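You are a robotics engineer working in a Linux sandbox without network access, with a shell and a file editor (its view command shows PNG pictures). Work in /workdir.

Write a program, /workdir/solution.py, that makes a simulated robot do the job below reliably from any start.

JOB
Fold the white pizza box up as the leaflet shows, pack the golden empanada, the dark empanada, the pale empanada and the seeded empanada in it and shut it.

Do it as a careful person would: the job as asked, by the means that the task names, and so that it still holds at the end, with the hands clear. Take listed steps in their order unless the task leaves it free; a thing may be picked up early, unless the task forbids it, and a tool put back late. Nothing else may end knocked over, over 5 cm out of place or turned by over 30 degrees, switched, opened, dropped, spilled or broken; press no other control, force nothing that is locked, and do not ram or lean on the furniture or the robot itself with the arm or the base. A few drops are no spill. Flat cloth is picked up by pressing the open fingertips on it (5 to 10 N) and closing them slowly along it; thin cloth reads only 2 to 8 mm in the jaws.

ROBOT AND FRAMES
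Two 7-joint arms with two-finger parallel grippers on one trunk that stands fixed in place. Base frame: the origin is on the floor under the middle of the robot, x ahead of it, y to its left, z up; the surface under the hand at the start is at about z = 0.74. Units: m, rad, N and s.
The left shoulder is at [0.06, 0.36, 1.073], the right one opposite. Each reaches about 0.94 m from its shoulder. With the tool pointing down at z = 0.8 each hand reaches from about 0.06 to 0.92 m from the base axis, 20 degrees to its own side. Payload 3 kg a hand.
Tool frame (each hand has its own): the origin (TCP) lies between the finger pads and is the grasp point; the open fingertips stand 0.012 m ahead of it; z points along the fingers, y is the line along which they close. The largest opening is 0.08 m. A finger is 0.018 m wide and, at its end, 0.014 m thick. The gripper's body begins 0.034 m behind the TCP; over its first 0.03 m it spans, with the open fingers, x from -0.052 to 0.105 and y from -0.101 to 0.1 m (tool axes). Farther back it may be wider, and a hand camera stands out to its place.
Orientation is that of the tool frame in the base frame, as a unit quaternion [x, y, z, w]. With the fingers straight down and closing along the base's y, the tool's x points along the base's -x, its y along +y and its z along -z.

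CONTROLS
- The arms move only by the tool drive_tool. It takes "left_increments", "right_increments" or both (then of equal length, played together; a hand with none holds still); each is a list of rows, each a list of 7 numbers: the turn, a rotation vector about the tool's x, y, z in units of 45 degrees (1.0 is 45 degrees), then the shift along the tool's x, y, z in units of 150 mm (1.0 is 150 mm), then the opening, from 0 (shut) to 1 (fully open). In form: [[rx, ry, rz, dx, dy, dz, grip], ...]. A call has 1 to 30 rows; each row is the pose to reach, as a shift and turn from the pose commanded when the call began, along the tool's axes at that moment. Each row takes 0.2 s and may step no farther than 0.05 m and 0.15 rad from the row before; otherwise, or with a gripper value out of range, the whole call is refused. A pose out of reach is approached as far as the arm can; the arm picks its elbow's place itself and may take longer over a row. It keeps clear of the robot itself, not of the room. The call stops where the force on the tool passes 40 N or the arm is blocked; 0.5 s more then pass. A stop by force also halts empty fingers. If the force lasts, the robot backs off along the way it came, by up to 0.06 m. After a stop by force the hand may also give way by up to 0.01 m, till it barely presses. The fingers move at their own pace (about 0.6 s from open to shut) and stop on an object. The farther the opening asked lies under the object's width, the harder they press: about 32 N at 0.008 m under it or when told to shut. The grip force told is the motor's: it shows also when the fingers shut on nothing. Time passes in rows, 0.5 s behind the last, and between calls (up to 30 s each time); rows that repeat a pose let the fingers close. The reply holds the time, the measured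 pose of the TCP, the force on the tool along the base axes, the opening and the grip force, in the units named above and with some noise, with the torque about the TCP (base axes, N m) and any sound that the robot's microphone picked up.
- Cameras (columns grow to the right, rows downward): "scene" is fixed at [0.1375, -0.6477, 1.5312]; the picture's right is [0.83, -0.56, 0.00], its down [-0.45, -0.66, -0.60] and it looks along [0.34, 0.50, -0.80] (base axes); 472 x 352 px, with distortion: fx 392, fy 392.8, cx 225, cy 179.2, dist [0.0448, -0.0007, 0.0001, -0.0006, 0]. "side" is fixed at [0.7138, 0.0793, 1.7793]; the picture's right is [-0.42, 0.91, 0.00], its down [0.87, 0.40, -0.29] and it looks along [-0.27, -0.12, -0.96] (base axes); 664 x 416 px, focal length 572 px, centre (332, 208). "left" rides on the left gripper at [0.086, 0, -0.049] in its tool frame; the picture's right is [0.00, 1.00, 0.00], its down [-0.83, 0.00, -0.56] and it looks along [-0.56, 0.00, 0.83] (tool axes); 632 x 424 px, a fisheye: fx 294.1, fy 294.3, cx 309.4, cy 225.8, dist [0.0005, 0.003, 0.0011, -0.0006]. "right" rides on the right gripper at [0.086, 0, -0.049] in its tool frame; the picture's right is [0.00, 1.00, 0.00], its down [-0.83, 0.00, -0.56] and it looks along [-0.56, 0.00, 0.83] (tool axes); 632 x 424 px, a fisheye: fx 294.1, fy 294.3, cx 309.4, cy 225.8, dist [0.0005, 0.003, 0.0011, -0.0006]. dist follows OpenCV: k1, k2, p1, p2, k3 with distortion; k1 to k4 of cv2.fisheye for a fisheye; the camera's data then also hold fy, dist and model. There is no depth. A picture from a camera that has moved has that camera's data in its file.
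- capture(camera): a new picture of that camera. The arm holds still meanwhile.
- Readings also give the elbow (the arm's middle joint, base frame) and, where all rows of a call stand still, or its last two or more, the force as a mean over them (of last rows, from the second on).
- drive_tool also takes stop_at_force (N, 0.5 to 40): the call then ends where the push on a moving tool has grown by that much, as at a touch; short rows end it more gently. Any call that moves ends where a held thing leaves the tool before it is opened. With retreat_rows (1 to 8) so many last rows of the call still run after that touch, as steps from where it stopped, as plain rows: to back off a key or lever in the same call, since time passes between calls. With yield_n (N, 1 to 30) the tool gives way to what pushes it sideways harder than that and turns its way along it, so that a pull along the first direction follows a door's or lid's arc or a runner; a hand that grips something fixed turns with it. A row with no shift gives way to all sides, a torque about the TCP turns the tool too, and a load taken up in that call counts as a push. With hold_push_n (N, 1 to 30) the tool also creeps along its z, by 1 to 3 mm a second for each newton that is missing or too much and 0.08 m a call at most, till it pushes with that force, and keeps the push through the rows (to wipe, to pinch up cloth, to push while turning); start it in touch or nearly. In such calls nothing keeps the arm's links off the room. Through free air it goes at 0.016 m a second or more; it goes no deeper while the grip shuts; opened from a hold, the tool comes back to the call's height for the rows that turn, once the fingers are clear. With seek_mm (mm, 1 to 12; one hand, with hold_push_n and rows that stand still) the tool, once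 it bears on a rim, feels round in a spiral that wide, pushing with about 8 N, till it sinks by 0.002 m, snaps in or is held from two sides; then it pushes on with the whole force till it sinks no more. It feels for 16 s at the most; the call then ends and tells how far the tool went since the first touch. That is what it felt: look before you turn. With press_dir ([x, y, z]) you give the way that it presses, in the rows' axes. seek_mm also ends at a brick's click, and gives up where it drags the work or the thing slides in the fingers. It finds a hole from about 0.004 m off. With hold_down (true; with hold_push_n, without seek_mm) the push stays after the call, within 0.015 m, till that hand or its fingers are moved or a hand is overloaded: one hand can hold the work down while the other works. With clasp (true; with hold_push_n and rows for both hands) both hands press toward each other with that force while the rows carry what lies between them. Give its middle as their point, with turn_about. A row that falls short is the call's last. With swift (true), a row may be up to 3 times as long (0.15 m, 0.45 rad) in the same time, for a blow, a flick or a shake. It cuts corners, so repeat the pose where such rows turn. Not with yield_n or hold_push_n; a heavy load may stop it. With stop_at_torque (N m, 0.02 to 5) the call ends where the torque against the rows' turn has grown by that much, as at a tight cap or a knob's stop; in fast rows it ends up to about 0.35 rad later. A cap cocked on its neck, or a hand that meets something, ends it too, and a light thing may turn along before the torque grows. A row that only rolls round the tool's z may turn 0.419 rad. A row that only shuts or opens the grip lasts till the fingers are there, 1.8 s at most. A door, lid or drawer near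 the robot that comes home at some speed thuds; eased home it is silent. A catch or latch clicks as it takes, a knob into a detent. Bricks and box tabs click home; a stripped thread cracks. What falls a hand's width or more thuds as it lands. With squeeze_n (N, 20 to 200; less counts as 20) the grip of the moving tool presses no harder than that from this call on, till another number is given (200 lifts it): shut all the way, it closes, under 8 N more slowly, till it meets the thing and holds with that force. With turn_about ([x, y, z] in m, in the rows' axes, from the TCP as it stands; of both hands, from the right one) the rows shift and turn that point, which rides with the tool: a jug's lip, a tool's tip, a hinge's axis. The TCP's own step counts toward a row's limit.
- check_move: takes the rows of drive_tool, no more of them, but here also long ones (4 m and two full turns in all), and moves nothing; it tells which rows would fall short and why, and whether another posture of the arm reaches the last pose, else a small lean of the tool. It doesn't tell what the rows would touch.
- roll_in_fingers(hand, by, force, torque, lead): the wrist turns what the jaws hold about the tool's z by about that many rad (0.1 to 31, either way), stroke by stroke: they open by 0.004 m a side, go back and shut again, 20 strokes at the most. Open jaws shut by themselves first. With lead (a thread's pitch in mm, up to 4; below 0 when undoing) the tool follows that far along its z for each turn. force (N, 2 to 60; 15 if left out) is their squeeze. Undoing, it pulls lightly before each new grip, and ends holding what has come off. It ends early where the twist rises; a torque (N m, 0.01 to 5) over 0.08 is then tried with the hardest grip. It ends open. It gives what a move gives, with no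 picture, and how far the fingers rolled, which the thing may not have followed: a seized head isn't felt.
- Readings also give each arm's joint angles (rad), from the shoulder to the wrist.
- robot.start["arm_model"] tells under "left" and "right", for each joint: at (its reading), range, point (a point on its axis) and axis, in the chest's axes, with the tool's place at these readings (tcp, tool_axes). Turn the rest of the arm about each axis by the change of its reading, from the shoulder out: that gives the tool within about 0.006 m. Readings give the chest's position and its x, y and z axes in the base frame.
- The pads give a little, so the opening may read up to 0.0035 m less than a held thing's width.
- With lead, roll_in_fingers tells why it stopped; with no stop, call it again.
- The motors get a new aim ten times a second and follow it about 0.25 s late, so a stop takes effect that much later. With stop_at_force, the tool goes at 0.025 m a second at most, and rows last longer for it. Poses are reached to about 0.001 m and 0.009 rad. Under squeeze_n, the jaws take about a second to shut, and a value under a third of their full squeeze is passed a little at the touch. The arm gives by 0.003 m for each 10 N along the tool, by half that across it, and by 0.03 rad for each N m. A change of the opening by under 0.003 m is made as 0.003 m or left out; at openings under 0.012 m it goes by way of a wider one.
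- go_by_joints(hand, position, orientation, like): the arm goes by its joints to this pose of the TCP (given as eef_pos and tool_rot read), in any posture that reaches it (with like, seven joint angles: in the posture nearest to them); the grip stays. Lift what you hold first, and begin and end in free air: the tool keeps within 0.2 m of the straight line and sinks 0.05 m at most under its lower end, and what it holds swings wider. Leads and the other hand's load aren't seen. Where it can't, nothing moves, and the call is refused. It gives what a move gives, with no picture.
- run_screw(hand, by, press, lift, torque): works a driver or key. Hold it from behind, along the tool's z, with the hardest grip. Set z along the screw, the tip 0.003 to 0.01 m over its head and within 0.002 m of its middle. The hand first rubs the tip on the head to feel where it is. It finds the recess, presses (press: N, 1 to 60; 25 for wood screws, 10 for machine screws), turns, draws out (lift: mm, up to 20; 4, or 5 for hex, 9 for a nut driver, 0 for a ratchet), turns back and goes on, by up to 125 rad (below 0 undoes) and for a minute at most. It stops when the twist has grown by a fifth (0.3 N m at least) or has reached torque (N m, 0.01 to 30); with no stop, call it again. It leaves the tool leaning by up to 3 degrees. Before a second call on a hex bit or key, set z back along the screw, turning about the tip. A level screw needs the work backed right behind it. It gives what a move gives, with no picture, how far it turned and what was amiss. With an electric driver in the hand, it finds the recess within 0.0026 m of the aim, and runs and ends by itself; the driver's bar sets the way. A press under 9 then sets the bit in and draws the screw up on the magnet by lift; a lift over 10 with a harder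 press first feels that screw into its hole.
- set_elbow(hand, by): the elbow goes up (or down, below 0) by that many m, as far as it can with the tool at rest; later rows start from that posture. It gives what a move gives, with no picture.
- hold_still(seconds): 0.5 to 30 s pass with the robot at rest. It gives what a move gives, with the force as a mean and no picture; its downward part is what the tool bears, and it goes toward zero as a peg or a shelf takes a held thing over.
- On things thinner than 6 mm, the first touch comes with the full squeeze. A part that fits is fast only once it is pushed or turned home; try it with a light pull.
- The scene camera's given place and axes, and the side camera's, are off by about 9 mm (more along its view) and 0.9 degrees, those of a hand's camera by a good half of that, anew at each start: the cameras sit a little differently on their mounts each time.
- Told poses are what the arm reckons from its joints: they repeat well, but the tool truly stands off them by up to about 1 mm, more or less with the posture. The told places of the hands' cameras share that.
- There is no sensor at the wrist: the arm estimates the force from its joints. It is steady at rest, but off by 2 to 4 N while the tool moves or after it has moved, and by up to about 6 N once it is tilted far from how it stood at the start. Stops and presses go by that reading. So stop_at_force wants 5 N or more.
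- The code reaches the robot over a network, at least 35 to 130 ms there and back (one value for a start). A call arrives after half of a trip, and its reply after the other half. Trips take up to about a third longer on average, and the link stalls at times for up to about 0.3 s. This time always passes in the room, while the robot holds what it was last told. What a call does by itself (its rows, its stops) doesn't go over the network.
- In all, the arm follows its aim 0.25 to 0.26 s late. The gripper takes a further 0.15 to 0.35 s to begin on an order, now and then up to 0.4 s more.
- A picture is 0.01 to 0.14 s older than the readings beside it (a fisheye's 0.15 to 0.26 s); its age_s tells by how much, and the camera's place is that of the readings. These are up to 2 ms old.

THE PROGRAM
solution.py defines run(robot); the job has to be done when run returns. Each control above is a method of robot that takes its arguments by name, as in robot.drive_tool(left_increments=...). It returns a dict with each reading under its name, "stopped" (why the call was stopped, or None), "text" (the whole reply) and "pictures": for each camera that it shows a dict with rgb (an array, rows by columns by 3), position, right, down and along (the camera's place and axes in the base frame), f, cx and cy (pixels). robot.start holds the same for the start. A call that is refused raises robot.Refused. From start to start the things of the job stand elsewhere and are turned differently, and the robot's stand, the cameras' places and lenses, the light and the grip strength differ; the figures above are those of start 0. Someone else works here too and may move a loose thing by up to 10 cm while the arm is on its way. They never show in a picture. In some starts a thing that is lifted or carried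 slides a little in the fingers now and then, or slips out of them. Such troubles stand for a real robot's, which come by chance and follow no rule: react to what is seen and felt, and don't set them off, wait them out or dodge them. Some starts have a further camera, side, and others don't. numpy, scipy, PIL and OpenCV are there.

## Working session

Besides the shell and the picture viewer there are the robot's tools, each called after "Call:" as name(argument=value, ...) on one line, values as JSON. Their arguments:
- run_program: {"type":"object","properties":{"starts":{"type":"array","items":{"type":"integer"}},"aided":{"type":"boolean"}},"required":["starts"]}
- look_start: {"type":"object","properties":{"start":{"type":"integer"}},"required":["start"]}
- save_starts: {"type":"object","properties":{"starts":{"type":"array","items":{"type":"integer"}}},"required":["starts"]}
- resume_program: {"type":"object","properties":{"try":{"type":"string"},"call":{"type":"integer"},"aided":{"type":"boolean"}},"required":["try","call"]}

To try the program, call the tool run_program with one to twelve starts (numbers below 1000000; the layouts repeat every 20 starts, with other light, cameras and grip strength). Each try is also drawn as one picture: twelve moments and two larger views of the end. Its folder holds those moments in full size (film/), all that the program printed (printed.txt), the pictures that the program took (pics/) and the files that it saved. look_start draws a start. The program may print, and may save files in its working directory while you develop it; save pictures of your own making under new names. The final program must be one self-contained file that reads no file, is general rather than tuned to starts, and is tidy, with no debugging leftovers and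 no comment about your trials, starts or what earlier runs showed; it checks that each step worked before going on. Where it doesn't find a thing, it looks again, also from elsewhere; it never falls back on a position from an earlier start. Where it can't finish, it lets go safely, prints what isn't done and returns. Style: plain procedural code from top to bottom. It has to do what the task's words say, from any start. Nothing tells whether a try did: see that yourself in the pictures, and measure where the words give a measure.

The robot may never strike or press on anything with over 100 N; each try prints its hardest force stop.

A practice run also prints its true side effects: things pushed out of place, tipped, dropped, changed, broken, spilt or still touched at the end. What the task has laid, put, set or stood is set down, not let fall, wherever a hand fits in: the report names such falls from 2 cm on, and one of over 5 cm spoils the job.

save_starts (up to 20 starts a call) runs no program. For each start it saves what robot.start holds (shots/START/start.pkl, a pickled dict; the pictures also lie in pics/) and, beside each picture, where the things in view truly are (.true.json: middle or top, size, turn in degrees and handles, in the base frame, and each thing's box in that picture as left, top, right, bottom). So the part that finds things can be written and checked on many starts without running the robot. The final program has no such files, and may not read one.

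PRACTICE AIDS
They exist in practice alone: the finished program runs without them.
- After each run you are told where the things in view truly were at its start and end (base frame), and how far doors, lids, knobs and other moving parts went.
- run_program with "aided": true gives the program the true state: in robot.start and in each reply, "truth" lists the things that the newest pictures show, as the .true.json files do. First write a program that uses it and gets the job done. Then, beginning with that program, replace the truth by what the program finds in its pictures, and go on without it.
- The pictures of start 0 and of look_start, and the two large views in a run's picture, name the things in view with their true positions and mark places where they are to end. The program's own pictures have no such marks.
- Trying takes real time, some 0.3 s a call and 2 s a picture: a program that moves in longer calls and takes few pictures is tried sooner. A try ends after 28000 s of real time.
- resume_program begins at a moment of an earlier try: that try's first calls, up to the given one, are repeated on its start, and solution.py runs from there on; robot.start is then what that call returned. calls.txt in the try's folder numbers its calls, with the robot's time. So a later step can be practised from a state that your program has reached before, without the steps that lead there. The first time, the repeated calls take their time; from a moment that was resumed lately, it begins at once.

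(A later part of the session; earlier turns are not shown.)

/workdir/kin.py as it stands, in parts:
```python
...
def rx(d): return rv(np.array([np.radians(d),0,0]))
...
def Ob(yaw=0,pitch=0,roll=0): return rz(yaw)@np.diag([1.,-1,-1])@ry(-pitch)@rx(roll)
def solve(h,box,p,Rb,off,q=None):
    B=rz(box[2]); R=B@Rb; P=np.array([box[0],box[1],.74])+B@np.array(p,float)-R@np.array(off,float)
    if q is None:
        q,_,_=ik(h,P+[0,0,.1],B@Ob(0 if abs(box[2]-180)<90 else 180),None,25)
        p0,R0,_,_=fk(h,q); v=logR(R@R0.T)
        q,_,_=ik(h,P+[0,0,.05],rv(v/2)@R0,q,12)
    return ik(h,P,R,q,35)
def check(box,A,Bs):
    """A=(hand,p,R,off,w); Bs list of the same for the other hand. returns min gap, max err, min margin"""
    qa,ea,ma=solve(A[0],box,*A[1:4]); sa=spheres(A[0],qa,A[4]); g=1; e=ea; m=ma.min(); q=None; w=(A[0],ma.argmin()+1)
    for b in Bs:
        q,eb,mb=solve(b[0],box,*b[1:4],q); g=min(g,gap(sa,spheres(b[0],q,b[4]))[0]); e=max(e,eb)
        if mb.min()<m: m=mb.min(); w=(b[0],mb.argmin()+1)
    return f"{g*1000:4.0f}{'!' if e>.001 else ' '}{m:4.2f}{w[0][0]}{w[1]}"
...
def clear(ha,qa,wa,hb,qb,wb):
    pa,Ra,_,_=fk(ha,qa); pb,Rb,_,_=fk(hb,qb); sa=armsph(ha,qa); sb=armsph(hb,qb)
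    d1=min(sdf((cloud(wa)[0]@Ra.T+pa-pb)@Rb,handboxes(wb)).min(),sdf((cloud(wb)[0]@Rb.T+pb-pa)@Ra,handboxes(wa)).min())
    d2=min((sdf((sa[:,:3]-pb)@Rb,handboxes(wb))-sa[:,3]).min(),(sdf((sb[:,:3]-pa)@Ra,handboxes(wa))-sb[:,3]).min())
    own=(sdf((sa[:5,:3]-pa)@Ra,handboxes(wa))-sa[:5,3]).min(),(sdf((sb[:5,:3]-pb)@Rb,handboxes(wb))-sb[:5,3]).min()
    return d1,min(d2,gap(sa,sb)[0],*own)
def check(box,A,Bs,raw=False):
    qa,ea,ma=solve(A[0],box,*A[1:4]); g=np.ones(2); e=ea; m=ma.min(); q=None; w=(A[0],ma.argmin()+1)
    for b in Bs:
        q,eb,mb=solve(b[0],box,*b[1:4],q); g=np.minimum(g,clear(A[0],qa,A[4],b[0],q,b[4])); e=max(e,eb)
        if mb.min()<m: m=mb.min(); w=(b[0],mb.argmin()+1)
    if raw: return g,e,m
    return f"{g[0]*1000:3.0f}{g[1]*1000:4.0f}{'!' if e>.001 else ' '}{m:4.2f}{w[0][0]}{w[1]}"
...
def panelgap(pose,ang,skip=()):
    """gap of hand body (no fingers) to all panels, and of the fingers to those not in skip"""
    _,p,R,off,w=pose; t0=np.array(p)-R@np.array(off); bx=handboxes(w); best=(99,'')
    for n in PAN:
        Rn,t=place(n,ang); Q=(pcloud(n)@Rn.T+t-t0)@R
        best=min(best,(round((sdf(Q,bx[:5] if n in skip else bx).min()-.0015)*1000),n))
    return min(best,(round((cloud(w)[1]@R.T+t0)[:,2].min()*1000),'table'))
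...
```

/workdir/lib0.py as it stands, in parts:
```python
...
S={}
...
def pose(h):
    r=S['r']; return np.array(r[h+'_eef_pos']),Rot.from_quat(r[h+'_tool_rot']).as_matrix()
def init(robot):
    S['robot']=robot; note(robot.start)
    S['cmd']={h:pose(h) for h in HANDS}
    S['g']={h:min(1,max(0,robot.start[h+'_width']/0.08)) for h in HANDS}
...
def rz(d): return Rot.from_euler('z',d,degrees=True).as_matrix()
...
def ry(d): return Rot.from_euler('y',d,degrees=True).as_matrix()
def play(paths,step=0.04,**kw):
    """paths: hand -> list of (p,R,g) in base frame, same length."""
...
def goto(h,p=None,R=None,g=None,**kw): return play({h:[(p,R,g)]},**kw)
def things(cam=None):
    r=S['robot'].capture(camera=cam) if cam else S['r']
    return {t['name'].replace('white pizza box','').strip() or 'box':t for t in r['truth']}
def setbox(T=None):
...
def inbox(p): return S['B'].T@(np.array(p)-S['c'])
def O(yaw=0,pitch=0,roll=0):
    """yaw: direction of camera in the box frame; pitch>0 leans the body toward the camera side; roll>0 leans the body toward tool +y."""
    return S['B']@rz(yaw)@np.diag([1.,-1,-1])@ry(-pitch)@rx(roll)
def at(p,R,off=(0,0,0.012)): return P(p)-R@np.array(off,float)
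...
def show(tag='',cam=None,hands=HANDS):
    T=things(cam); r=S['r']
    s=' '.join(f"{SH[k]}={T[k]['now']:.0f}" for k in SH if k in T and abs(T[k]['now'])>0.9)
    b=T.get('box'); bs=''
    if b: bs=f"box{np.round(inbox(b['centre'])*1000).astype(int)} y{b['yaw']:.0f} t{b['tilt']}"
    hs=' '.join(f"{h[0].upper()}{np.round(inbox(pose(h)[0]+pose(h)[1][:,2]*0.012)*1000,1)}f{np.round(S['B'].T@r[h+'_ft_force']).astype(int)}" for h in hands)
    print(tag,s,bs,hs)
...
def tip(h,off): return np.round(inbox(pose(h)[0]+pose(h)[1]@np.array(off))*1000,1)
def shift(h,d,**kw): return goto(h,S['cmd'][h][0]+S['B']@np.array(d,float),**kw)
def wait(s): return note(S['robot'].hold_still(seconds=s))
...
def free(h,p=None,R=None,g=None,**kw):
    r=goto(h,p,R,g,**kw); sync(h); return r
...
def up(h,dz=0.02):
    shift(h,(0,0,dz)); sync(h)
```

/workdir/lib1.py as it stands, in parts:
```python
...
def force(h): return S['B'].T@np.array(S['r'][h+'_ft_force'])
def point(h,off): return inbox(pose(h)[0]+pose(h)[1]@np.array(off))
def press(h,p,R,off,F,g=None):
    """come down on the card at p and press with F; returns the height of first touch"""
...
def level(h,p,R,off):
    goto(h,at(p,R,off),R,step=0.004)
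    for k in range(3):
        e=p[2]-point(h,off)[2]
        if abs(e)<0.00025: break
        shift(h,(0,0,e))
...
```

Call:
resume_program(try="035_start18", call=177, aided=true)

```text
start 18: the program ran to its end; ended at 321 s after 13 calls; force stops 0; side effects: empanada box is still touched; picture: runs/036_start18/film.png
truly, at the start (base frame, m): white pizza box middle [0.542, -0.082, 0.741], turned 177.0 degrees; golden empanada middle [0.73, 0.349, 0.767], turned -169.0 degrees; white pizza box inside top [0.542, -0.084, 0.743], turned 177.0 degrees; dark empanada middle [0.708, 0.426, 0.767], turned -162.0 degrees; pale empanada middle [0.613, 0.318, 0.767], turned -160.0 degrees; seeded empanada middle [0.594, 0.396, 0.767], turned -167.0 degrees; serving board middle [0.661, 0.375, 0.747], turned 105.0 degrees; white pizza box left side middle [0.669, -0.088, 0.741], turned to 0.0 degrees (shut 90.0, open 0.0); white pizza box back wall middle [0.537, -0.199, 0.741], turned to -0.0 degrees (shut 90.0, open 0.0); white pizza box left back ear middle [0.663, -0.205, 0.741], turned to 0.0 degrees (shut 90.0, open 0.0); white pizza box front wall middle [0.548, 0.035, 0.741], turned to -0.0 degrees (shut 90.0, open 0.0); white pizza box left front ear middle [0.675, 0.029, 0.741], turned to -0.0 degrees (shut 90.0, open 0.0); white pizza box wall top middle [0.549, 0.064, 0.741], turned to -0.0 degrees (shut 90.0, open 0.0); white pizza box right side middle [0.415, -0.076, 0.741], turned to 0.0 degrees (shut 90.0, open 0.0); white pizza box right back ear middle [0.41, -0.192, 0.741], turned to 0.0 degrees (shut 90.0, open 0.0); white pizza box inner wall middle [0.551, 0.092, 0.741], turned to -0.0 degrees (shut 90.0, open 0.0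)
truly, at the end (base frame, m): white pizza box middle [0.548, -0.086, 0.741], turned 177.0 degrees; golden empanada middle [0.73, 0.349, 0.767], turned -169.0 degrees; white pizza box inside top [0.548, -0.088, 0.743], turned 177.0 degrees; dark empanada middle [0.708, 0.426, 0.767], turned -162.0 degrees; pale empanada middle [0.613, 0.318, 0.767], turned -160.0 degrees; seeded empanada middle [0.594, 0.396, 0.767], turned -167.0 degrees; white pizza box back wall middle [0.542, -0.203, 0.741], turned to 0.0 degrees (shut 90.0, open 0.0); white pizza box left back ear middle [0.617, -0.179, 0.768], turned to 86.8 degrees (shut 90.0, open 0.0); white pizza box wall top middle [0.552, 0.002, 0.793], turned to 77.4 degrees (shut 90.0, open 0.0); white pizza box right back ear middle [0.47, -0.173, 0.767], turned to 85.3 degrees (shut 90.0, open 0.0); white pizza box inner wall middle [0.552, -0.001, 0.769], turned to 101.6 degrees (shut 90.0, open 0.0); white pizza box front wall middle [0.552, 0.006, 0.767], turned to 89.6 degrees (shut 90.0, open 0.0); white pizza box left front ear middle [0.625, -0.001, 0.768], turned to 89.6 degrees (shut 90.0, open 0.0); white pizza box right front ear middle [0.48, 0.006, 0.767], turned to 89.6 degrees (shut 90.0, open 0.0); white pizza box left side middle [0.65, -0.091, 0.767], turned to 88.6 degrees (shut 90.0, open 0.0); white pizza box right side middle [0.446, -0.081, 0.767], turned to 89.1 degrees (shut 90.0, open 0.0)
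truly, parts that move: white pizza box left side turns from 90 (shut) to 0 (open) degrees: 0 at the start, 0 to 90.3 on the way, 88.6 at the end; white pizza box back wall turns from 90 (shut) to 0 (open) degrees: -0 at the start, -0 to -0 on the way, 0 at the end; white pizza box left back ear turns from 90 (shut) to 0 (open) degrees: 0 at the start, 0 to 86.9 on the way, 86.8 at the end; white pizza box front wall turns from 90 (shut) to 0 (open) degrees: -0 at the start, -0 to 90.5 on the way, 89.6 at the end; white pizza box left front ear turns from 90 (shut) to 0 (open) degrees: -0 at the start, -0 to 89.6 on the way, 89.6 at the end; white pizza box wall top turns from 90 (shut) to 0 (open) degrees: -0 at the start, -0 to 97.8 on the way, 77.4 at the end; white pizza box right side turns from 90 (shut) to 0 (open) degrees: 0 at the start, 0 to 90.3 on the way, 89.1 at the end; white pizza box right back ear turns from 90 (shut) to 0 (open) degrees: 0 at the start, 0 to 85.3 on the way, 85.3 at the end
14.6 20.2 [] []  LS=89 RS=90 RF=90 LB=87 RB=85 F=89 T=75 I=95 box[0 0 1] y177 t0 L[ -0.1 -85.8  19.1]f[1 4 6]
14.3 19.9 [] []  LS=89 RS=90 RF=90 LB=87 RB=85 F=89 T=75 I=95 box[0 0 1] y177 t0 L[ -0.2 -86.   19.4]f[0 2 7]
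14.6 19.8 [] []  LS=89 RS=90 RF=90 LB=87 RB=85 F=89 T=75 I=96 box[0 0 1] y177 t0 L[ -0.3 -86.3  19.2]f[3 3 9]
15.1 20.1 [] []  LS=88 RS=90 RF=90 LB=87 RB=85 F=90 T=72 I=99 box[0 0 1] y177 t0 L[ -0.3 -86.2  19. ]f[ 3  3 10]
9.6 20.0 [] []  LS=88 RS=89 RF=90 LB=87 RB=85 F=90 T=69 I=109 box[0 0 1] y177 t0 L[ -0.2 -88.   19.1]f[ 4 -3  9]
9.9 19.7 [] []  LS=88 RS=89 RF=90 LB=87 RB=85 F=90 T=71 I=109 box[0 0 1] y177 t0 L[ -0.3 -87.5  18.7]f[-1  7  7]
9.4 19.4 [] []  LS=89 RS=89 RF=90 LB=87 RB=85 F=90 T=76 I=104 box[0 0 1] y177 t0 L[ -0.4 -88.2  18.4]f[0 4 8]
9.4 20.1 [] []  LS=89 RS=89 RF=90 LB=87 RB=85 F=90 T=76 I=104 box[0 0 1] y177 t0 L[ -0.4 -88.3  18.4]f[1 5 7]
(-103, 17, 0, 0.03) 30.4  LS=89 RS=89 RF=90 LB=87 RB=85 F=90 T=77 I=102 box[0 0 1] y177 t0 L[ -0.2 -90.6  14.3]f[ 0 -1  2]
rel LS=89 RS=89 RF=90 LB=87 RB=85 F=90 T=77 I=102 box[0 0 1] y177 t0 L[ -0.8 -90.4 113.9]f[ 0 -1  0] R[-2.9 74.   9.7]f[ 0 -2 24]
```

```bash
cd /workdir
tail -4 runs/036_start18/calls.txt; cat > exp.py <<'E'
def st(): print([l for l in S['r']['text'].split('\n') if 'sound' in l or 'click' in l],end=' '); show(hands=('left',))
def run(robot):
  try:
    init(robot)
    setbox(things('side'))
    R=O(0); off=(0,0,0.012)
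    free('left',at((0,-0.088,0.065),R,off),R,0)
    for z in (0.056,0.054,0.052,0.05,0.048):
        goto('left',at((0,-0.088,z),R,off),R); st()
    wait(3); st()
    up('left',0.1); wait(2); show('rel',cam='left'); print(list(S['r'].keys()))
  except SystemExit: pass
E
cat lib0.py lib1.py exp.py > solution.py
```

```text
187 316.4 s drive_tool
188 318.4 s drive_tool
189 321.0 s hold_still
190 321.1 s capture
```

Call:
resume_program(try="036_start18", call=189, aided=true)

```text
start 18: the program ran to its end; ended at 334 s after 11 calls; force stops 0; side effects: empanada box is still touched; picture: runs/037_start18/film.png
truly, at the start (base frame, m): white pizza box middle [0.542, -0.082, 0.741], turned 177.0 degrees; golden empanada middle [0.73, 0.349, 0.767], turned -169.0 degrees; white pizza box inside top [0.542, -0.084, 0.743], turned 177.0 degrees; dark empanada middle [0.708, 0.426, 0.767], turned -162.0 degrees; pale empanada middle [0.613, 0.318, 0.767], turned -160.0 degrees; seeded empanada middle [0.594, 0.396, 0.767], turned -167.0 degrees; serving board middle [0.661, 0.375, 0.747], turned 105.0 degrees; white pizza box left side middle [0.669, -0.088, 0.741], turned to 0.0 degrees (shut 90.0, open 0.0); white pizza box back wall middle [0.537, -0.199, 0.741], turned to -0.0 degrees (shut 90.0, open 0.0); white pizza box left back ear middle [0.663, -0.205, 0.741], turned to 0.0 degrees (shut 90.0, open 0.0); white pizza box front wall middle [0.548, 0.035, 0.741], turned to -0.0 degrees (shut 90.0, open 0.0); white pizza box left front ear middle [0.675, 0.029, 0.741], turned to -0.0 degrees (shut 90.0, open 0.0); white pizza box wall top middle [0.549, 0.064, 0.741], turned to -0.0 degrees (shut 90.0, open 0.0); white pizza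 box right side middle [0.415, -0.076, 0.741], turned to 0.0 degrees (shut 90.0, open 0.0); white pizza box right back ear middle [0.41, -0.192, 0.741], turned to 0.0 degrees (shut 90.0, open 0.0); white pizza box inner wall middle [0.551, 0.092, 0.741], turned to -0.0 degrees (shut 90.0, open 0.0)
truly, at the end (base frame, m): white pizza box middle [0.548, -0.086, 0.741], turned 177.0 degrees; golden empanada middle [0.73, 0.349, 0.767], turned -169.0 degrees; white pizza box inside top [0.548, -0.088, 0.743], turned 177.0 degrees; dark empanada middle [0.708, 0.426, 0.767], turned -162.0 degrees; pale empanada middle [0.613, 0.318, 0.767], turned -160.0 degrees; seeded empanada middle [0.594, 0.396, 0.767], turned -167.0 degrees; white pizza box back wall middle [0.542, -0.203, 0.741], turned to 0.0 degrees (shut 90.0, open 0.0); white pizza box left back ear middle [0.617, -0.179, 0.768], turned to 86.8 degrees (shut 90.0, open 0.0); white pizza box right back ear middle [0.47, -0.173, 0.767], turned to 85.3 degrees (shut 90.0, open 0.0); white pizza box wall top middle [0.552, 0.002, 0.793], turned to 81.4 degrees (shut 90.0, open 0.0); white pizza box left side middle [0.65, -0.091, 0.767], turned to 88.8 degrees (shut 90.0, open 0.0); white pizza box inner wall middle [0.552, -0.001, 0.768], turned to 97.7 degrees (shut 90.0, open 0.0); white pizza box front wall middle [0.552, 0.006, 0.767], turned to 89.5 degrees (shut 90.0, open 0.0); white pizza box right side middle [0.446, -0.081, 0.767], turned to 89.1 degrees (shut 90.0, open 0.0); white pizza box lid middle [0.537, -0.315, 0.741], turned to -0.0 degrees (shut 90.0, open 0.0); white pizza box left front ear middle [0.625, -0.001, 0.768], turned to 89.6 degrees (shut 90.0, open 0.0)
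truly, parts that move: white pizza box left side turns from 90 (shut) to 0 (open) degrees: 0 at the start, 0 to 89.2 on the way, 88.8 at the end; white pizza box back wall turns from 90 (shut) to 0 (open) degrees: -0 at the start, -0 to -0 on the way, 0 at the end; white pizza box left back ear turns from 90 (shut) to 0 (open) degrees: 0 at the start, 0 to 86.8 on the way, 86.8 at the end; white pizza box front wall turns from 90 (shut) to 0 (open) degrees: -0 at the start, -0 to 90.5 on the way, 89.5 at the end; white pizza box left front ear turns from 90 (shut) to 0 (open) degrees: -0 at the start, -0 to 89.6 on the way, 89.6 at the end; white pizza box wall top turns from 90 (shut) to 0 (open) degrees: -0 at the start, -0 to 81.4 on the way, 81.4 at the end; white pizza box right side turns from 90 (shut) to 0 (open) degrees: 0 at the start, 0 to 89.9 on the way, 89.1 at the end; white pizza box right back ear turns from 90 (shut) to 0 (open) degrees: 0 at the start, 0 to 85.3 on the way, 85.3 at the end
[]  LS=89 RS=89 RF=90 LB=87 RB=85 F=90 T=78 I=101 box[0 0 1] y177 t0 L[ -0.4 -88.1  56.2]f[ 1 -1  0]
[]  LS=89 RS=89 RF=90 LB=87 RB=85 F=90 T=78 I=101 box[0 0 1] y177 t0 L[ -0.5 -88.3  55.2]f[ 0 -1  3]
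   ! heard: click, click
['heard: click, click']  LS=89 RS=89 RF=90 LB=87 RB=85 F=90 T=80 I=99 box[0 0 1] y177 t0 L[ -0.5 -88.2  54.8]f[ 1 -2  7]
[]  LS=89 RS=89 RF=90 LB=87 RB=85 F=90 T=80 I=99 box[0 0 1] y177 t0 L[ -0.4 -87.8  54.7]f[ 3 -2 10]
[]  LS=89 RS=89 RF=90 LB=87 RB=85 F=90 T=81 I=98 box[0 0 1] y177 t0 L[ -0.6 -87.2  54.6]f[ 4 -2 14]
[]  LS=89 RS=89 RF=90 LB=87 RB=85 F=90 T=81 I=98 box[0 0 1] y177 t0 L[ -0.6 -87.2  54.5]f[ 4 -2 14]
rel LS=89 RS=89 RF=90 LB=87 RB=85 F=90 T=81 I=98 box[0 0 1] y177 t0 L[ -0.4 -88.8 148. ]f[ 0 -1  0] R[-2.8 73.8  9.9]f[ 1 -2 25]
['stopped', 'text', 'time', 'left_eef_pos', 'left_tool_rot', 'left_ft_force', 'left_mean force', 'left_torque', 'left_width', 'left_grasp_force', 'left_joint angles', 'left_elbow', 'right_eef_pos', 'right_tool_rot', 'right_ft_force', 'right_mean force', 'right_torque', 'right_width', 'right_grasp_force', 'right_joint angles', 'right_elbow', 'chest position', 'chest axes', 'truth', 'pictures']
```

```bash
cd /workdir
tail -1 runs/037_start18/calls.txt; python - <<'E'
import json,glob
for s in range(20):
    T={}
    for f in glob.glob(f'shots/{s}/pics/*.true.json'):
        d=json.load(open(f)); d=d if isinstance(d,list) else d.get('things',d)
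        for t in d: T[t['name']]=t
    b=T['white pizza box']; o=T.get('serving board')
    import pickle; st=pickle.load(open(f'shots/{s}/start.pkl','rb'))
    print(s,b['centre'][:2],b['yaw'],'board',o and (o['centre'][:2],o['yaw']),'side' in st['pictures'],[k for k in T if 'pizza' not in k and 'empan' not in k and 'board' not in k])
E
```

```text
200 333.7 s capture
0 [0.485, -0.126] 156.0 board ([0.51, 0.269], -154.0) True []
1 [0.455, -0.273] 171.0 board ([0.438, 0.192], 31.0) True ['leaflet']
2 [0.474, -0.227] 153.0 board ([0.499, 0.252], 23.0) True ['leaflet']
3 [0.532, -0.13] 156.0 board ([0.718, 0.297], -127.0) True ['leaflet']
4 [0.442, 0.016] -167.0 board ([0.445, 0.411], -17.0) True []
5 [0.459, -0.329] 15.0 board ([0.604, 0.247], -37.0) True ['leaflet']
6 [0.429, -0.177] 170.0 board ([0.461, 0.234], -111.0) True ['leaflet']
7 [0.409, -0.141] -172.0 board ([0.431, 0.252], -111.0) True []
8 [0.622, 0.034] 173.0 board ([0.594, 0.403], -178.0) True []
9 [0.634, -0.238] 162.0 board ([0.648, 0.12], 93.0) True []
10 [0.563, -0.308] 153.0 board ([0.628, 0.142], -74.0) True ['leaflet']
11 [0.493, -0.208] 148.0 board ([0.55, 0.135], 42.0) True ['leaflet']
12 [0.387, -0.203] -177.0 board ([0.481, 0.112], -130.0) True ['leaflet']
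13 [0.435, -0.142] 167.0 board ([0.47, 0.24], 2.0) True []
14 [0.554, -0.168] 161.0 board ([0.475, 0.178], -16.0) True []
15 [0.495, -0.256] 166.0 board ([0.481, 0.179], 13.0) True []
16 [0.476, -0.249] 154.0 board ([0.656, 0.187], 143.0) True []
17 [0.524, -0.198] -164.0 board ([0.503, 0.238], -109.0) True []
18 [0.542, -0.082] 177.0 board ([0.661, 0.375], 105.0) True []
19 [0.445, -0.238] 179.0 board ([0.527, 0.096], -83.0) True ['leaflet']
```

View /workdir/v/a.png

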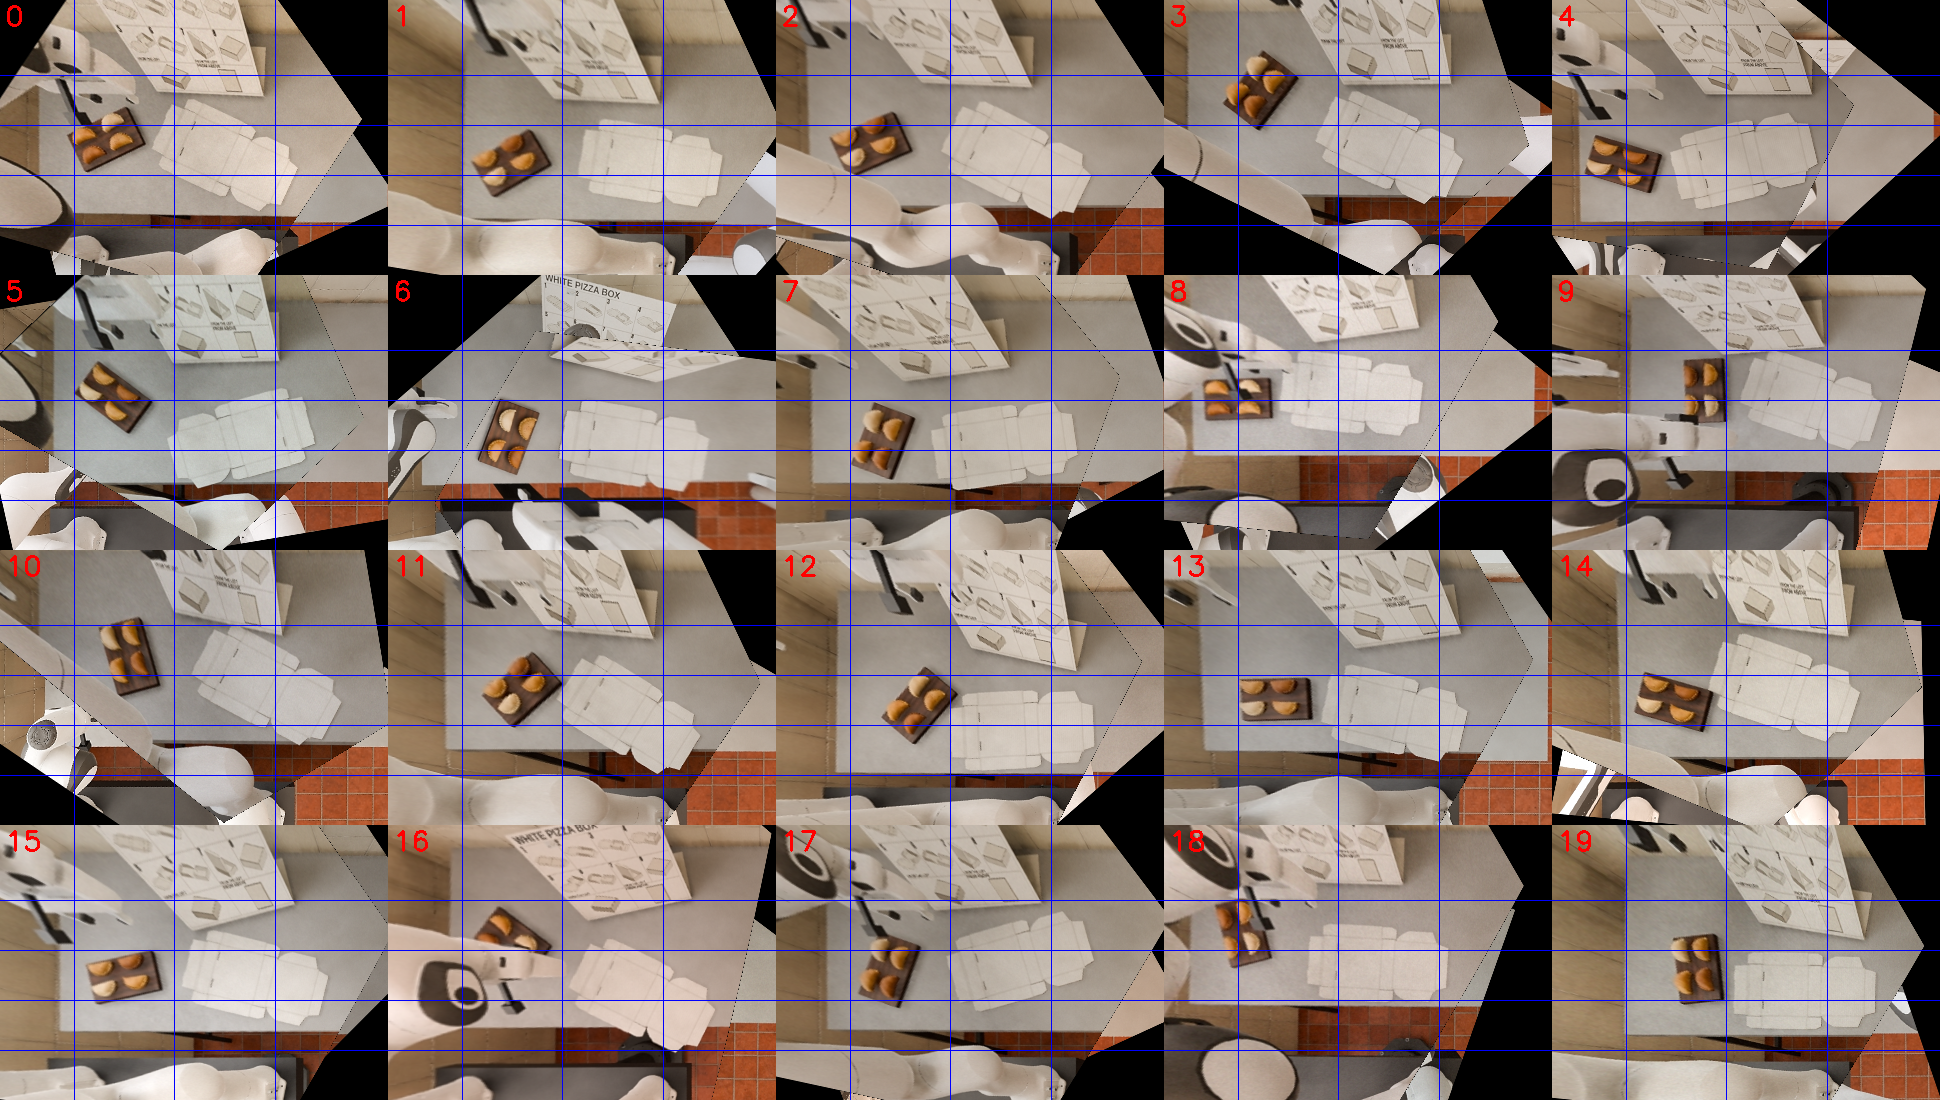

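```bash
cd /workdir && cat > srch.py <<'E'
from kin import *
import itertools,sys
FL={'RS':((.1015,0),(1,0),.051),'LS':((-.1015,0),(-1,0),.051),'RW':((.097,.243),(1,0),.043),'LW':((-.097,.243),(-1,0),.043),'Fl':((0,.3155),(0,1),.0435)}
def work(h,name,flip,g=1,dy=0,lean=0):
    piv,out,L=FL[name]; out=np.array(out+(0,),float); piv=np.array(piv+(0,),float)+dy*np.cross([0,0,1],out)
    yaw=np.degrees(np.arctan2(out[1],out[0]))+90*flip; R=Ob(yaw); e=np.sign(-out@R[:,1]); off=(0,e*(.014+.04*g),.012)
    return [(h,piv+out*r*np.cos(np.radians(t))+[0,0,r*np.sin(np.radians(t))+.002],R@rx(e*ln),off,.08*g) for t,r,ln in((0,L,0),(70,L,0),(150,L-.012,lean))]
def holder(h,xy,yaw,pitch,roll,w):
    return (h,(*xy,.003),Ob(yaw,pitch,roll),(.009*np.sign(pitch),np.sign(roll)*(w/2+.014),.012),w)
def qs(box,Ps):
    q=None; o=[]
    for b in Ps:
        q,e,m=solve(b[0],box,*b[1:4],q)
        if e>.001 or m.min()<.08: return None
        o.append((q,m.min()))
    return o
def search(name,boxes,ang,spots,top=4,hands=('left','right'),lean=15):
    res=[]
    for hw in hands:
        hh='left' if hw=='right' else 'right'
        Ws={f:work(hw,name,f,lean=lean) for f in(1,-1)}; Q={f:[qs(b,Ws[f]) for b in boxes] for f in Ws}
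        Q={f:q for f,q in Q.items() if all(q)}
        if not Q: print(name,hw,'unreachable'); continue
        for xy,yaw,(pitch,roll) in itertools.product(spots,range(0,360,45),((0,0),(-20,0),(-40,0),(22,0),(0,18),(0,-18),(-30,15),(-30,-15))):
            A=holder(hh,xy,yaw,pitch,roll,0.0)
            if min(panelgap(A,{**ang,name:a},skip=('B','Lid'))[0] for a in(0,150))<3: continue
            qa=[]
            for b in boxes:
                qa.append(qs(b,[A]))
                if not qa[-1]: break
            if not all(qa): continue
            for f in Q:
                g=np.array([clear(hh,a[0][0],0.0,hw,q,.08) for a,w in zip(qa,Q[f]) for q,_ in w]).min(0)
                m=min(min(a[0][1] for a in qa),min(x for w in Q[f] for _,x in w))
                res.append((round(min(g[0],g[1]+.015)*1000),hw,f,xy,yaw,pitch,roll,np.round(g*1000),round(m,2)))
    res.sort(key=lambda r:-r[0])
    for r in res[:top]: print(name,*r)
    sys.stdout.flush()
def lidbox(x,y,yaw): return (x+.23*np.sin(np.radians(yaw)),y-.23*np.cos(np.radians(yaw)),yaw)
if __name__=='__main__':
    UP=dict(LS=90,RS=90,LF=90,RF=90,LB=87,RB=87,F=90,T=90,I=90)
    if sys.argv[1]=='base':
        for b in ((.44,-.2,145),(.5,-.15,145),(.44,-.26,160),(.5,-.15,165)):
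            print(b); search('RS',[b],{},[(-.08,0)],3); search('LS',[b],{'RS':87},[(.05,0)],3)
    else:
        for b in ((.46,-.33,160),(.46,-.33,180),(.5,-.33,200),(.5,-.22,160)):
            print(b); b=lidbox(*b); search('RW',[b],UP,[(-.08,.243)],3); search('LW',[b],{**UP,'RW':90},[(.05,.243)],3); search('Fl',[b],UP,[(0,.18)],2)
E
(timeout 550 python srch.py base > s1.txt &) ; timeout 550 python srch.py lid > s2.txt; sleep 2; cat s1.txt s2.txt
```

```text
(0.44, -0.2, 145)
RS 24 left 1 (-0.08, 0) 0 -40 0 [24. 74.] 0.25
RS 24 left -1 (-0.08, 0) 0 -40 0 [24. 74.] 0.67
RS 24 left 1 (-0.08, 0) 45 -40 0 [24. 73.] 0.25
LS left unreachable
LS 17 right -1 (0.05, 0) 0 22 0 [17. 28.] 0.55
LS 12 right 1 (0.05, 0) 0 22 0 [17. -3.] 0.18
LS -5 right -1 (0.05, 0) 0 0 0 [-5. -6.] 0.55
(0.5, -0.15, 145)
RS 33 left 1 (-0.08, 0) 180 22 0 [46. 18.] 0.33
RS 33 left -1 (-0.08, 0) 180 22 0 [46. 18.] 0.62
RS 24 left 1 (-0.08, 0) 0 -40 0 [24. 74.] 0.33
LS left unreachable
LS 17 right -1 (0.05, 0) 0 22 0 [17. 28.] 0.55
LS 7 right 1 (0.05, 0) 0 22 0 [17. -8.] 0.13
LS -5 right -1 (0.05, 0) 0 0 0 [ -5. -12.] 0.78
(0.44, -0.26, 160)
RS right unreachable
RS 37 left -1 (-0.08, 0) 180 22 0 [46. 22.] 0.78
RS 24 left -1 (-0.08, 0) 0 -40 0 [24. 74.] 0.95
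RS 24 left -1 (-0.08, 0) 45 -40 0 [24. 73.] 0.95
LS left unreachable
LS 8 right -1 (0.05, 0) 0 22 0 [17. -7.] 0.53
LS -7 right 1 (0.05, 0) 0 22 0 [ 17. -22.] 0.28
LS -7 right -1 (0.05, 0) 0 0 18 [ -7. -16.] 0.53
(0.5, -0.15, 165)
RS 32 left 1 (-0.08, 0) 180 22 0 [46. 17.] 0.16
RS 32 left -1 (-0.08, 0) 180 22 0 [46. 17.] 0.76
RS 24 left 1 (-0.08, 0) 0 -40 0 [24. 74.] 0.16
LS left unreachable
LS 14 right -1 (0.05, 0) 0 22 0 [17. -1.] 0.74
LS -2 right 1 (0.05, 0) 0 22 0 [ 17. -17.] 0.22
LS -7 right -1 (0.05, 0) 0 0 18 [-7. -7.] 0.75
(0.46, -0.33, 160)
RW right unreachable
RW 43 left -1 (-0.08, 0.243) 180 22 0 [47. 28.] 0.69
RW 28 left -1 (-0.08, 0.243) 0 -40 0 [28. 65.] 0.69
RW 28 left -1 (-0.08, 0.243) 45 -40 0 [28. 65.] 0.69
LW left unreachable
LW 0 right -1 (0.05, 0.243) 0 22 0 [ 18. -15.] 0.54
LW -9 right 1 (0.05, 0.243) 0 22 0 [ 18. -24.] 0.38
LW -25 right -1 (0.05, 0.243) 90 -30 -15 [-25. -22.] 0.41
Fl left unreachable
Fl 7 right 1 (0, 0.18) 270 22 0 [ 7. 19.] 0.23
Fl 7 right -1 (0, 0.18) 270 22 0 [ 7. 19.] 0.23
(0.46, -0.33, 180)
RW right unreachable
RW 44 left -1 (-0.08, 0.243) 180 22 0 [47. 29.] 0.58
RW 28 left -1 (-0.08, 0.243) 0 -40 0 [28. 29.] 0.58
RW 28 left -1 (-0.08, 0.243) 45 -40 0 [28. 29.] 0.58
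LW left unreachable
LW -11 right 1 (0.05, 0.243) 0 22 0 [ 18. -26.] 0.54
LW -16 right -1 (0.05, 0.243) 0 22 0 [ 18. -31.] 0.53
LW -33 right -1 (0.05, 0.243) 90 -30 -15 [-25. -48.] 0.21
Fl left unreachable
Fl 7 right 1 (0, 0.18) 270 22 0 [ 7. 19.] 0.4
Fl 7 right -1 (0, 0.18) 270 22 0 [ 7. 19.] 0.39
(0.5, -0.33, 200)
RW left unreachable
RW right unreachable
LW left unreachable
LW -43 right 1 (0.05, 0.243) 180 0 -18 [-24. -58.] 0.45
LW -47 right -1 (0.05, 0.243) 180 0 -18 [-24. -62.] 0.45
LW -76 right -1 (0.05, 0.243) 315 0 18 [-14. -91.] 0.13
Fl left unreachable
Fl 7 right 1 (0, 0.18) 270 22 0 [ 7. 19.] 0.24
Fl 7 right -1 (0, 0.18) 270 22 0 [ 7. 19.] 0.57
(0.5, -0.22, 160)
RW 34 left 1 (-0.08, 0.243) 180 22 0 [47. 19.] 0.15
RW 34 left -1 (-0.08, 0.243) 180 22 0 [47. 19.] 0.94
RW 28 left 1 (-0.08, 0.243) 0 -40 0 [28. 75.] 0.15
LW left unreachable
LW 10 right 1 (0.05, 0.243) 0 22 0 [18. -5.] 0.26
LW 10 right -1 (0.05, 0.243) 0 22 0 [18. -5.] 0.68
LW -5 right -1 (0.05, 0.243) 0 0 18 [ -5. -15.] 0.68
Fl left unreachable
Fl 7 right 1 (0, 0.18) 270 22 0 [ 7. 19.] 0.3
Fl 7 right -1 (0, 0.18) 270 22 0 [ 7. 19.] 0.29
```

```bash
cd /workdir && cat > s3.py <<'E'
from srch import *
import srch
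srch.FL['RW']=((.097,.215),(1,0),.043); srch.FL['LW']=((-.097,.215),(-1,0),.043)
def tab(name,hw,f,H,boxes,pit=0,g=1):
    W=work(hw,name,f,g=g); W[2]=W[2][:2]+(W[2][2]@ry(-pit),)+W[2][3:]
    A=holder('left' if hw=='right' else 'right',*H,0.0)
    print(f'{name}{hw[0]}{f:2} p{pit:3} {str(H):28}',' | '.join(check(b,A,W) for b in boxes))
B=[(.42,-.26,135),(.42,-.26,150),(.5,-.26,135),(.5,-.26,150),(.5,-.12,135),(.5,-.12,150),(.58,-.2,140)]
print(B)
for H in (((-.055,0),0,-40,0),((-.055,0),0,-25,0)): tab('RS','left',-1,H,B)
for H in (((.055,0),0,22,0),((.055,0),-20,22,0),((.055,0),0,25,-12),((.055,0),0,25,12)):
    for p in (0,-15,15): tab('LS','right',-1,H,B,p)
L=[(.42,-.36,135),(.42,-.36,150),(.5,-.36,135),(.5,-.36,150),(.5,-.25,135),(.5,-.25,150),(.46,-.3,165)]
print(L); B=[lidbox(*b) for b in L]
for H in (((-.05,.215),0,-40,0),((-.05,.215),0,-25,0)): tab('RW','left',-1,H,B)
for H in (((.05,.215),0,22,0),((.05,.215),0,25,-12),((.05,.215),0,25,12)):
    for p in (0,-15,15): tab('LW','right',-1,H,B,p)
for f in(1,-1): tab('Fl','right',f,((0,.19),-90,22,0),B)
E
python s3.py
```

```text
[(0.42, -0.26, 135), (0.42, -0.26, 150), (0.5, -0.26, 135), (0.5, -0.26, 150), (0.5, -0.12, 135), (0.5, -0.12, 150), (0.58, -0.2, 140)]
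RSl-1 p  0 ((-0.055, 0), 0, -40, 0)      25  79 0.74r4 |  25  79 0.84r4 |  25  79 0.90l4 |  25  79 0.98l2 |  25  79 0.52l4 |  25  79 0.57l4 |  25  79 0.87r2
RSl-1 p  0 ((-0.055, 0), 0, -25, 0)      -5  47 0.58r4 |  -5  52 0.65r4 |  -5  52 0.85r4 |  -5  52 0.92r4 |  -5  52 0.52l4 |  -5  52 0.57l4 |  -5  52 0.91l4
LSr-1 p  0 ((0.055, 0), 0, 22, 0)        40  53 0.50r4 |  40  48 0.56r4 |  40  52 0.72l6 |  40  47 0.82l6 |  40  60 0.45l6 |  40  54 0.51l6 |  40  53 0.72l6
LSr-1 p-15 ((0.055, 0), 0, 22, 0)        40  60 0.60r4 |  40  57 0.69r4 |  40  60 0.72l6 |  40  54 0.82l6 |  40  60 0.45l6 |  40  60 0.51l6 |  40  58 0.72l6
LSr-1 p 15 ((0.055, 0), 0, 22, 0)        40  17 0.40r4 |  40  10 0.50r4 |  40  25 0.66r4 |  40  33 0.76r4 |  40  50 0.45l6 |  40  37 0.51l6 |  40  47 0.72l6
LSr-1 p  0 ((0.055, 0), -20, 22, 0)      36  55 0.50r4 |  36  46 0.56r4 |  36  54 0.71l6 |  36  46 0.73l6 |  36  58 0.49l6 |  36  56 0.46l6 |  36  55 0.72l6
LSr-1 p-15 ((0.055, 0), -20, 22, 0)      36  58 0.60r4 |  36  52 0.66l6 |  36  56 0.71l6 |  36  48 0.73l6 |  36  58 0.49l6 |  36  56 0.46l6 |  36  54 0.72l6
LSr-1 p 15 ((0.055, 0), -20, 22, 0)      36  18 0.40r4 |  36  12 0.50r4 |  36  29 0.66r4 |  36  34 0.73l6 |  36  52 0.49l6 |  36  41 0.46l6 |  36  51 0.72l6
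LSr-1 p  0 ((0.055, 0), 0, 25, -12)      43  58 0.50r4 |  43  39 0.56r4 |  43  60 0.76r4 |  43  57 0.84r4 |  43  66 0.43l6 |  43  50 0.62l7 |  43  61 0.77l6
LSr-1 p-15 ((0.055, 0), 0, 25, -12)      44  66 0.60r4 |  44  37 0.67l7 |  44  66 0.81l6 |  44  50 0.85l2 |  44  66 0.43l6 |  44  37 0.62l7 |  44  66 0.77l6
LSr-1 p 15 ((0.055, 0), 0, 25, -12)      43  19 0.40r4 |  43  14 0.50r4 |  43  28 0.66r4 |  43  37 0.76r4 |  43  52 0.43l6 |  43  41 0.62l7 |  43  51 0.77l6
LSr-1 p  0 ((0.055, 0), 0, 25, 12)       43  60 0.47l6 |  43  55 0.49l6 |  43  66 0.58l6 |  43  60 0.57l6 |  43  66 0.39l6 |  43  66 0.32l6 |  43  66 0.60l6
LSr-1 p-15 ((0.055, 0), 0, 25, 12)       43  66 0.47l6 |  43  66 0.49l6 |  43  66 0.58l6 |  43  62 0.57l6 |  43  66 0.39l6 |  43  66 0.32l6 |  43  66 0.60l6
LSr-1 p 15 ((0.055, 0), 0, 25, 12)       44  19 0.40r4 |  44  16 0.49l6 |  44  30 0.58l6 |  44  39 0.57l6 |  44  56 0.39l6 |  44  43 0.32l6 |  44  53 0.60l6
[(0.42, -0.36, 135), (0.42, -0.36, 150), (0.5, -0.36, 135), (0.5, -0.36, 150), (0.5, -0.25, 135), (0.5, -0.25, 150), (0.46, -0.3, 165)]
RWl-1 p  0 ((-0.05, 0.215), 0, -40, 0)   22  76 0.81r4 |  22  76 0.86l2 |  22  76 0.79l2 |  22  76 0.76l2 |  22  76 0.90l4 |  22  76 0.96l4 |  22  76 0.91l2
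RWl-1 p  0 ((-0.05, 0.215), 0, -25, 0)   -8  49 0.62r4 |  -8  49 0.66r4 |  -8  49 0.79l2 |  -8  49 0.76l2 |  -8  49 0.87r4 |  -8  49 0.94r4 |  -8  49 0.82r4
LWr-1 p  0 ((0.05, 0.215), 0, 22, 0)     37  44 0.56r4 |  37  42 0.60r4 |  37  44 0.64l2 |  37  45 0.62l2 |  37  50 0.70l6 |  37  44 0.78l6 |  37  36 0.76r4
LWr-1 p-15 ((0.05, 0.215), 0, 22, 0)     37  53 0.65r4 |  37  50 0.70r4 |  37  51 0.64l2 |  37  50 0.62l2 |  37  57 0.70l6 |  37  51 0.78l6 |  37  26 0.77l7
LWr-1 p 15 ((0.05, 0.215), 0, 22, 0)     37   5 0.50r4 |  37  23 0.57r4 |  37  26 0.64l2 |  37  41 0.62l2 |  37  27 0.67r6 |  37  31 0.78l6 |  37  40 0.74r4
LWr-1 p  0 ((0.05, 0.215), 0, 25, -12)   40  49 0.56r4 |  40  45 0.60r4 |  40  54 0.64l2 |  40  59 0.61l2 |  40  57 0.77l6 |  40  54 0.86l7 |  40  26 0.65l7
LWr-1 p-15 ((0.05, 0.215), 0, 25, -12)   41  64 0.65r4 |  41  45 0.70r4 |  41  64 0.64l2 |  41  58 0.61l2 |  41  64 0.77l6 |  41  49 0.86l7 |  41  21 0.65l7
LWr-1 p 15 ((0.05, 0.215), 0, 25, -12)   40   8 0.50r4 |  40  27 0.57r4 |  40  30 0.64l2 |  40  45 0.61l2 |  40  30 0.67r6 |  40  34 0.79r6 |  40  43 0.65l7
LWr-1 p  0 ((0.05, 0.215), 0, 25, 12)    40  51 0.56r4 |  40  48 0.60r4 |  40  56 0.64l2 |  40  55 0.64l2 |  40  64 0.58l6 |  40  56 0.54l6 |  40  56 0.70l6
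LWr-1 p-15 ((0.05, 0.215), 0, 25, 12)    40  62 0.65r4 |  40  56 0.70r4 |  40  59 0.64l2 |  40  55 0.64l2 |  40  64 0.58l6 |  40  59 0.54l6 |  40  50 0.70l6
LWr-1 p 15 ((0.05, 0.215), 0, 25, 12)    41  11 0.50r4 |  41  28 0.57r4 |  41  32 0.64l2 |  41  46 0.64l2 |  41  33 0.58l6 |  41  37 0.54l6 |  41  45 0.70l6
Flr 1 p  0 ((0, 0.19), -90, 22, 0)       14 -11!0.00r7 |  15  36 0.07r4 |  22  42!0.12l2 |  16  36!0.22l2 |  15  36 0.13r4 |  15  36 0.23r4 |  15  36 0.25r4
Flr-1 p  0 ((0, 0.19), -90, 22, 0)       15  36!0.00r4 |  15  25 0.08r4 |  22  42!0.12l2 |  16  36!0.22l2 |  15  36 0.12r4 |  15  36 0.22r4 |  15  36 0.25r4
```

```bash
cd /workdir
cat >> lib1.py <<'E'
def fold(hw,hh,piv,out,L,R,final,N=12):
    out=np.array(out+(0,),float); piv=np.array(piv+(0,),float)
    e=np.sign(-(S['B']@out)@R[:,1]); R=R@rx(2*e); off=(0,e*0.054,0.012)
    top=press(hw,piv+out*(L-0.012)+Z*0.003,R,off,8,1)
    free(hw,at(piv+out*(L-0.012)+Z*(top+0.004),R,off)); free(hw,at(piv+out*(L+0.005)+Z*(top+0.004),R,off))
    level(hw,piv+out*(L+0.005)+Z*(top-0.0016),R,off)
    f0=force(hw)@out
    play({hw:[(S['cmd'][hw][0]-S['B']@out*0.011,None,None)],hh:[(S['cmd'][hh][0]+S['B']@out*0.003,None,None)]},step=0.004)
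    for k in range(4):
        f=force(hw)@out-f0
        if f>N-1.5: break
        shift(hw,-out*min(0.004,(N-f)/1200))
    cmd=S['cmd'][hw][0]; d=(inbox(pose(hw)[0])-inbox(cmd))@out; piv=point(hw,off)-out*L; piv[2]=0.0015
    print('top',round(top*1000,1),'tip',tip(hw,off),'d',round(d*1000,1),'k',k,end=' '); show('pre')
    play({hw:[(cmd+S['B']@((L-d)*(out*(np.cos(t)-1)+Z*np.sin(t))),None,None) for t in np.radians(np.arange(5,66,5))]}); show('65')
    def pt(t):
        a=np.radians(t); r=L-0.011
        return at(piv+out*(r*np.cos(a)+0.0015*np.sin(a))+Z*(r*np.sin(a)-0.0015*np.cos(a)),R,off),None,None
    play({hw:[pt(t) for t in (85,92,100,110,120)]},step=0.006); show('120')
    play({hw:[pt(t) for t in np.linspace(120,final,6)[1:]]}); show(str(final))
    wait(8); show('held')
    play({hw:[pt(t) for t in np.arange(final-10,0.6*final-20,-10)]})
    up(hw,0.08); show('rel',hands=())
def drag(x,y,yaw):
    off=(0,0,0.012); pts={'left':(0,-0.088,0.055),'right':(0,0.2,0.003)}; R=O(0)
    for h in pts: free(h,at(np.array(pts[h])*[1,1,0]+Z*0.12,R,off),R,0)
    for h in pts: press(h,pts[h],R,off,6)
    c0=S['c']; y0=np.degrees(np.arctan2(S['B'][1,0],S['B'][0,0])); dy=(yaw-y0+180)%360-180; c1=np.array([x,y,0.74])
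    play({h:[(c0+(c1-c0)*s+rz(dy*s)@(S['cmd'][h][0]-c0),rz(dy*s)@S['cmd'][h][1],None) for s in np.linspace(0,1,9)[1:]] for h in pts},step=0.015)
    S['c']=c1; S['B']=rz(yaw); show('dragged')
    for h in pts: up(h,0.1)
E
cat > exp.py <<'E'
def run(robot):
  try:
    init(robot)
    setbox(things('side'))
    up('right',0.12)
    drag(0.52,-0.06,165); setbox(things('side'))
    R=O(-90); free('left',at((0.2,0,0.16),O(-45)),O(-45),1)
    RH=O(0,-40); oh=(-0.009,0,0.012)
    free('right',at((-0.05,0.215,0.1),RH,oh),RH,0); press('right',(-0.05,0.215,0.003),RH,oh,26)
    free('left',at((0.19,0.215,0.12),R),R,1)
    fold('left','right',(0.097,0.215),(1,0),0.043,R,152)
    up('right',0.1); R=O(90); free('right',at((-0.19,0.215,0.12),R),R,1); setbox()
    RH=O(0,20); oh=(0.009,0,0.012)
    free('left',at((0.038,0.215,0.1),RH,oh),RH,0); press('left',(0.038,0.215,0.003),RH,oh,26)
    fold('right','left',(-0.097,0.215),(-1,0),0.043,R,152)
    up('left',0.1); up('right',0.03); R=O(0); free('right',at((-0.1,0.41,0.12),R),R,1); setbox()
    RH=O(-90,22); oh=(0.009,0,0.012)
    free('left',at((0,0.185,0.1),RH,oh),RH,0); press('left',(0,0.185,0.003),RH,oh,26)
    free('right',at((0,0.41,0.1),R),R,1)
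    fold('right','left',(0,0.3155),(0,1),0.0435,R,174)
    up('left',0.1); show('end',cam='side')
  except SystemExit: pass
E
cat lib0.py lib1.py exp.py > solution.py
```

```text
(no output)
```

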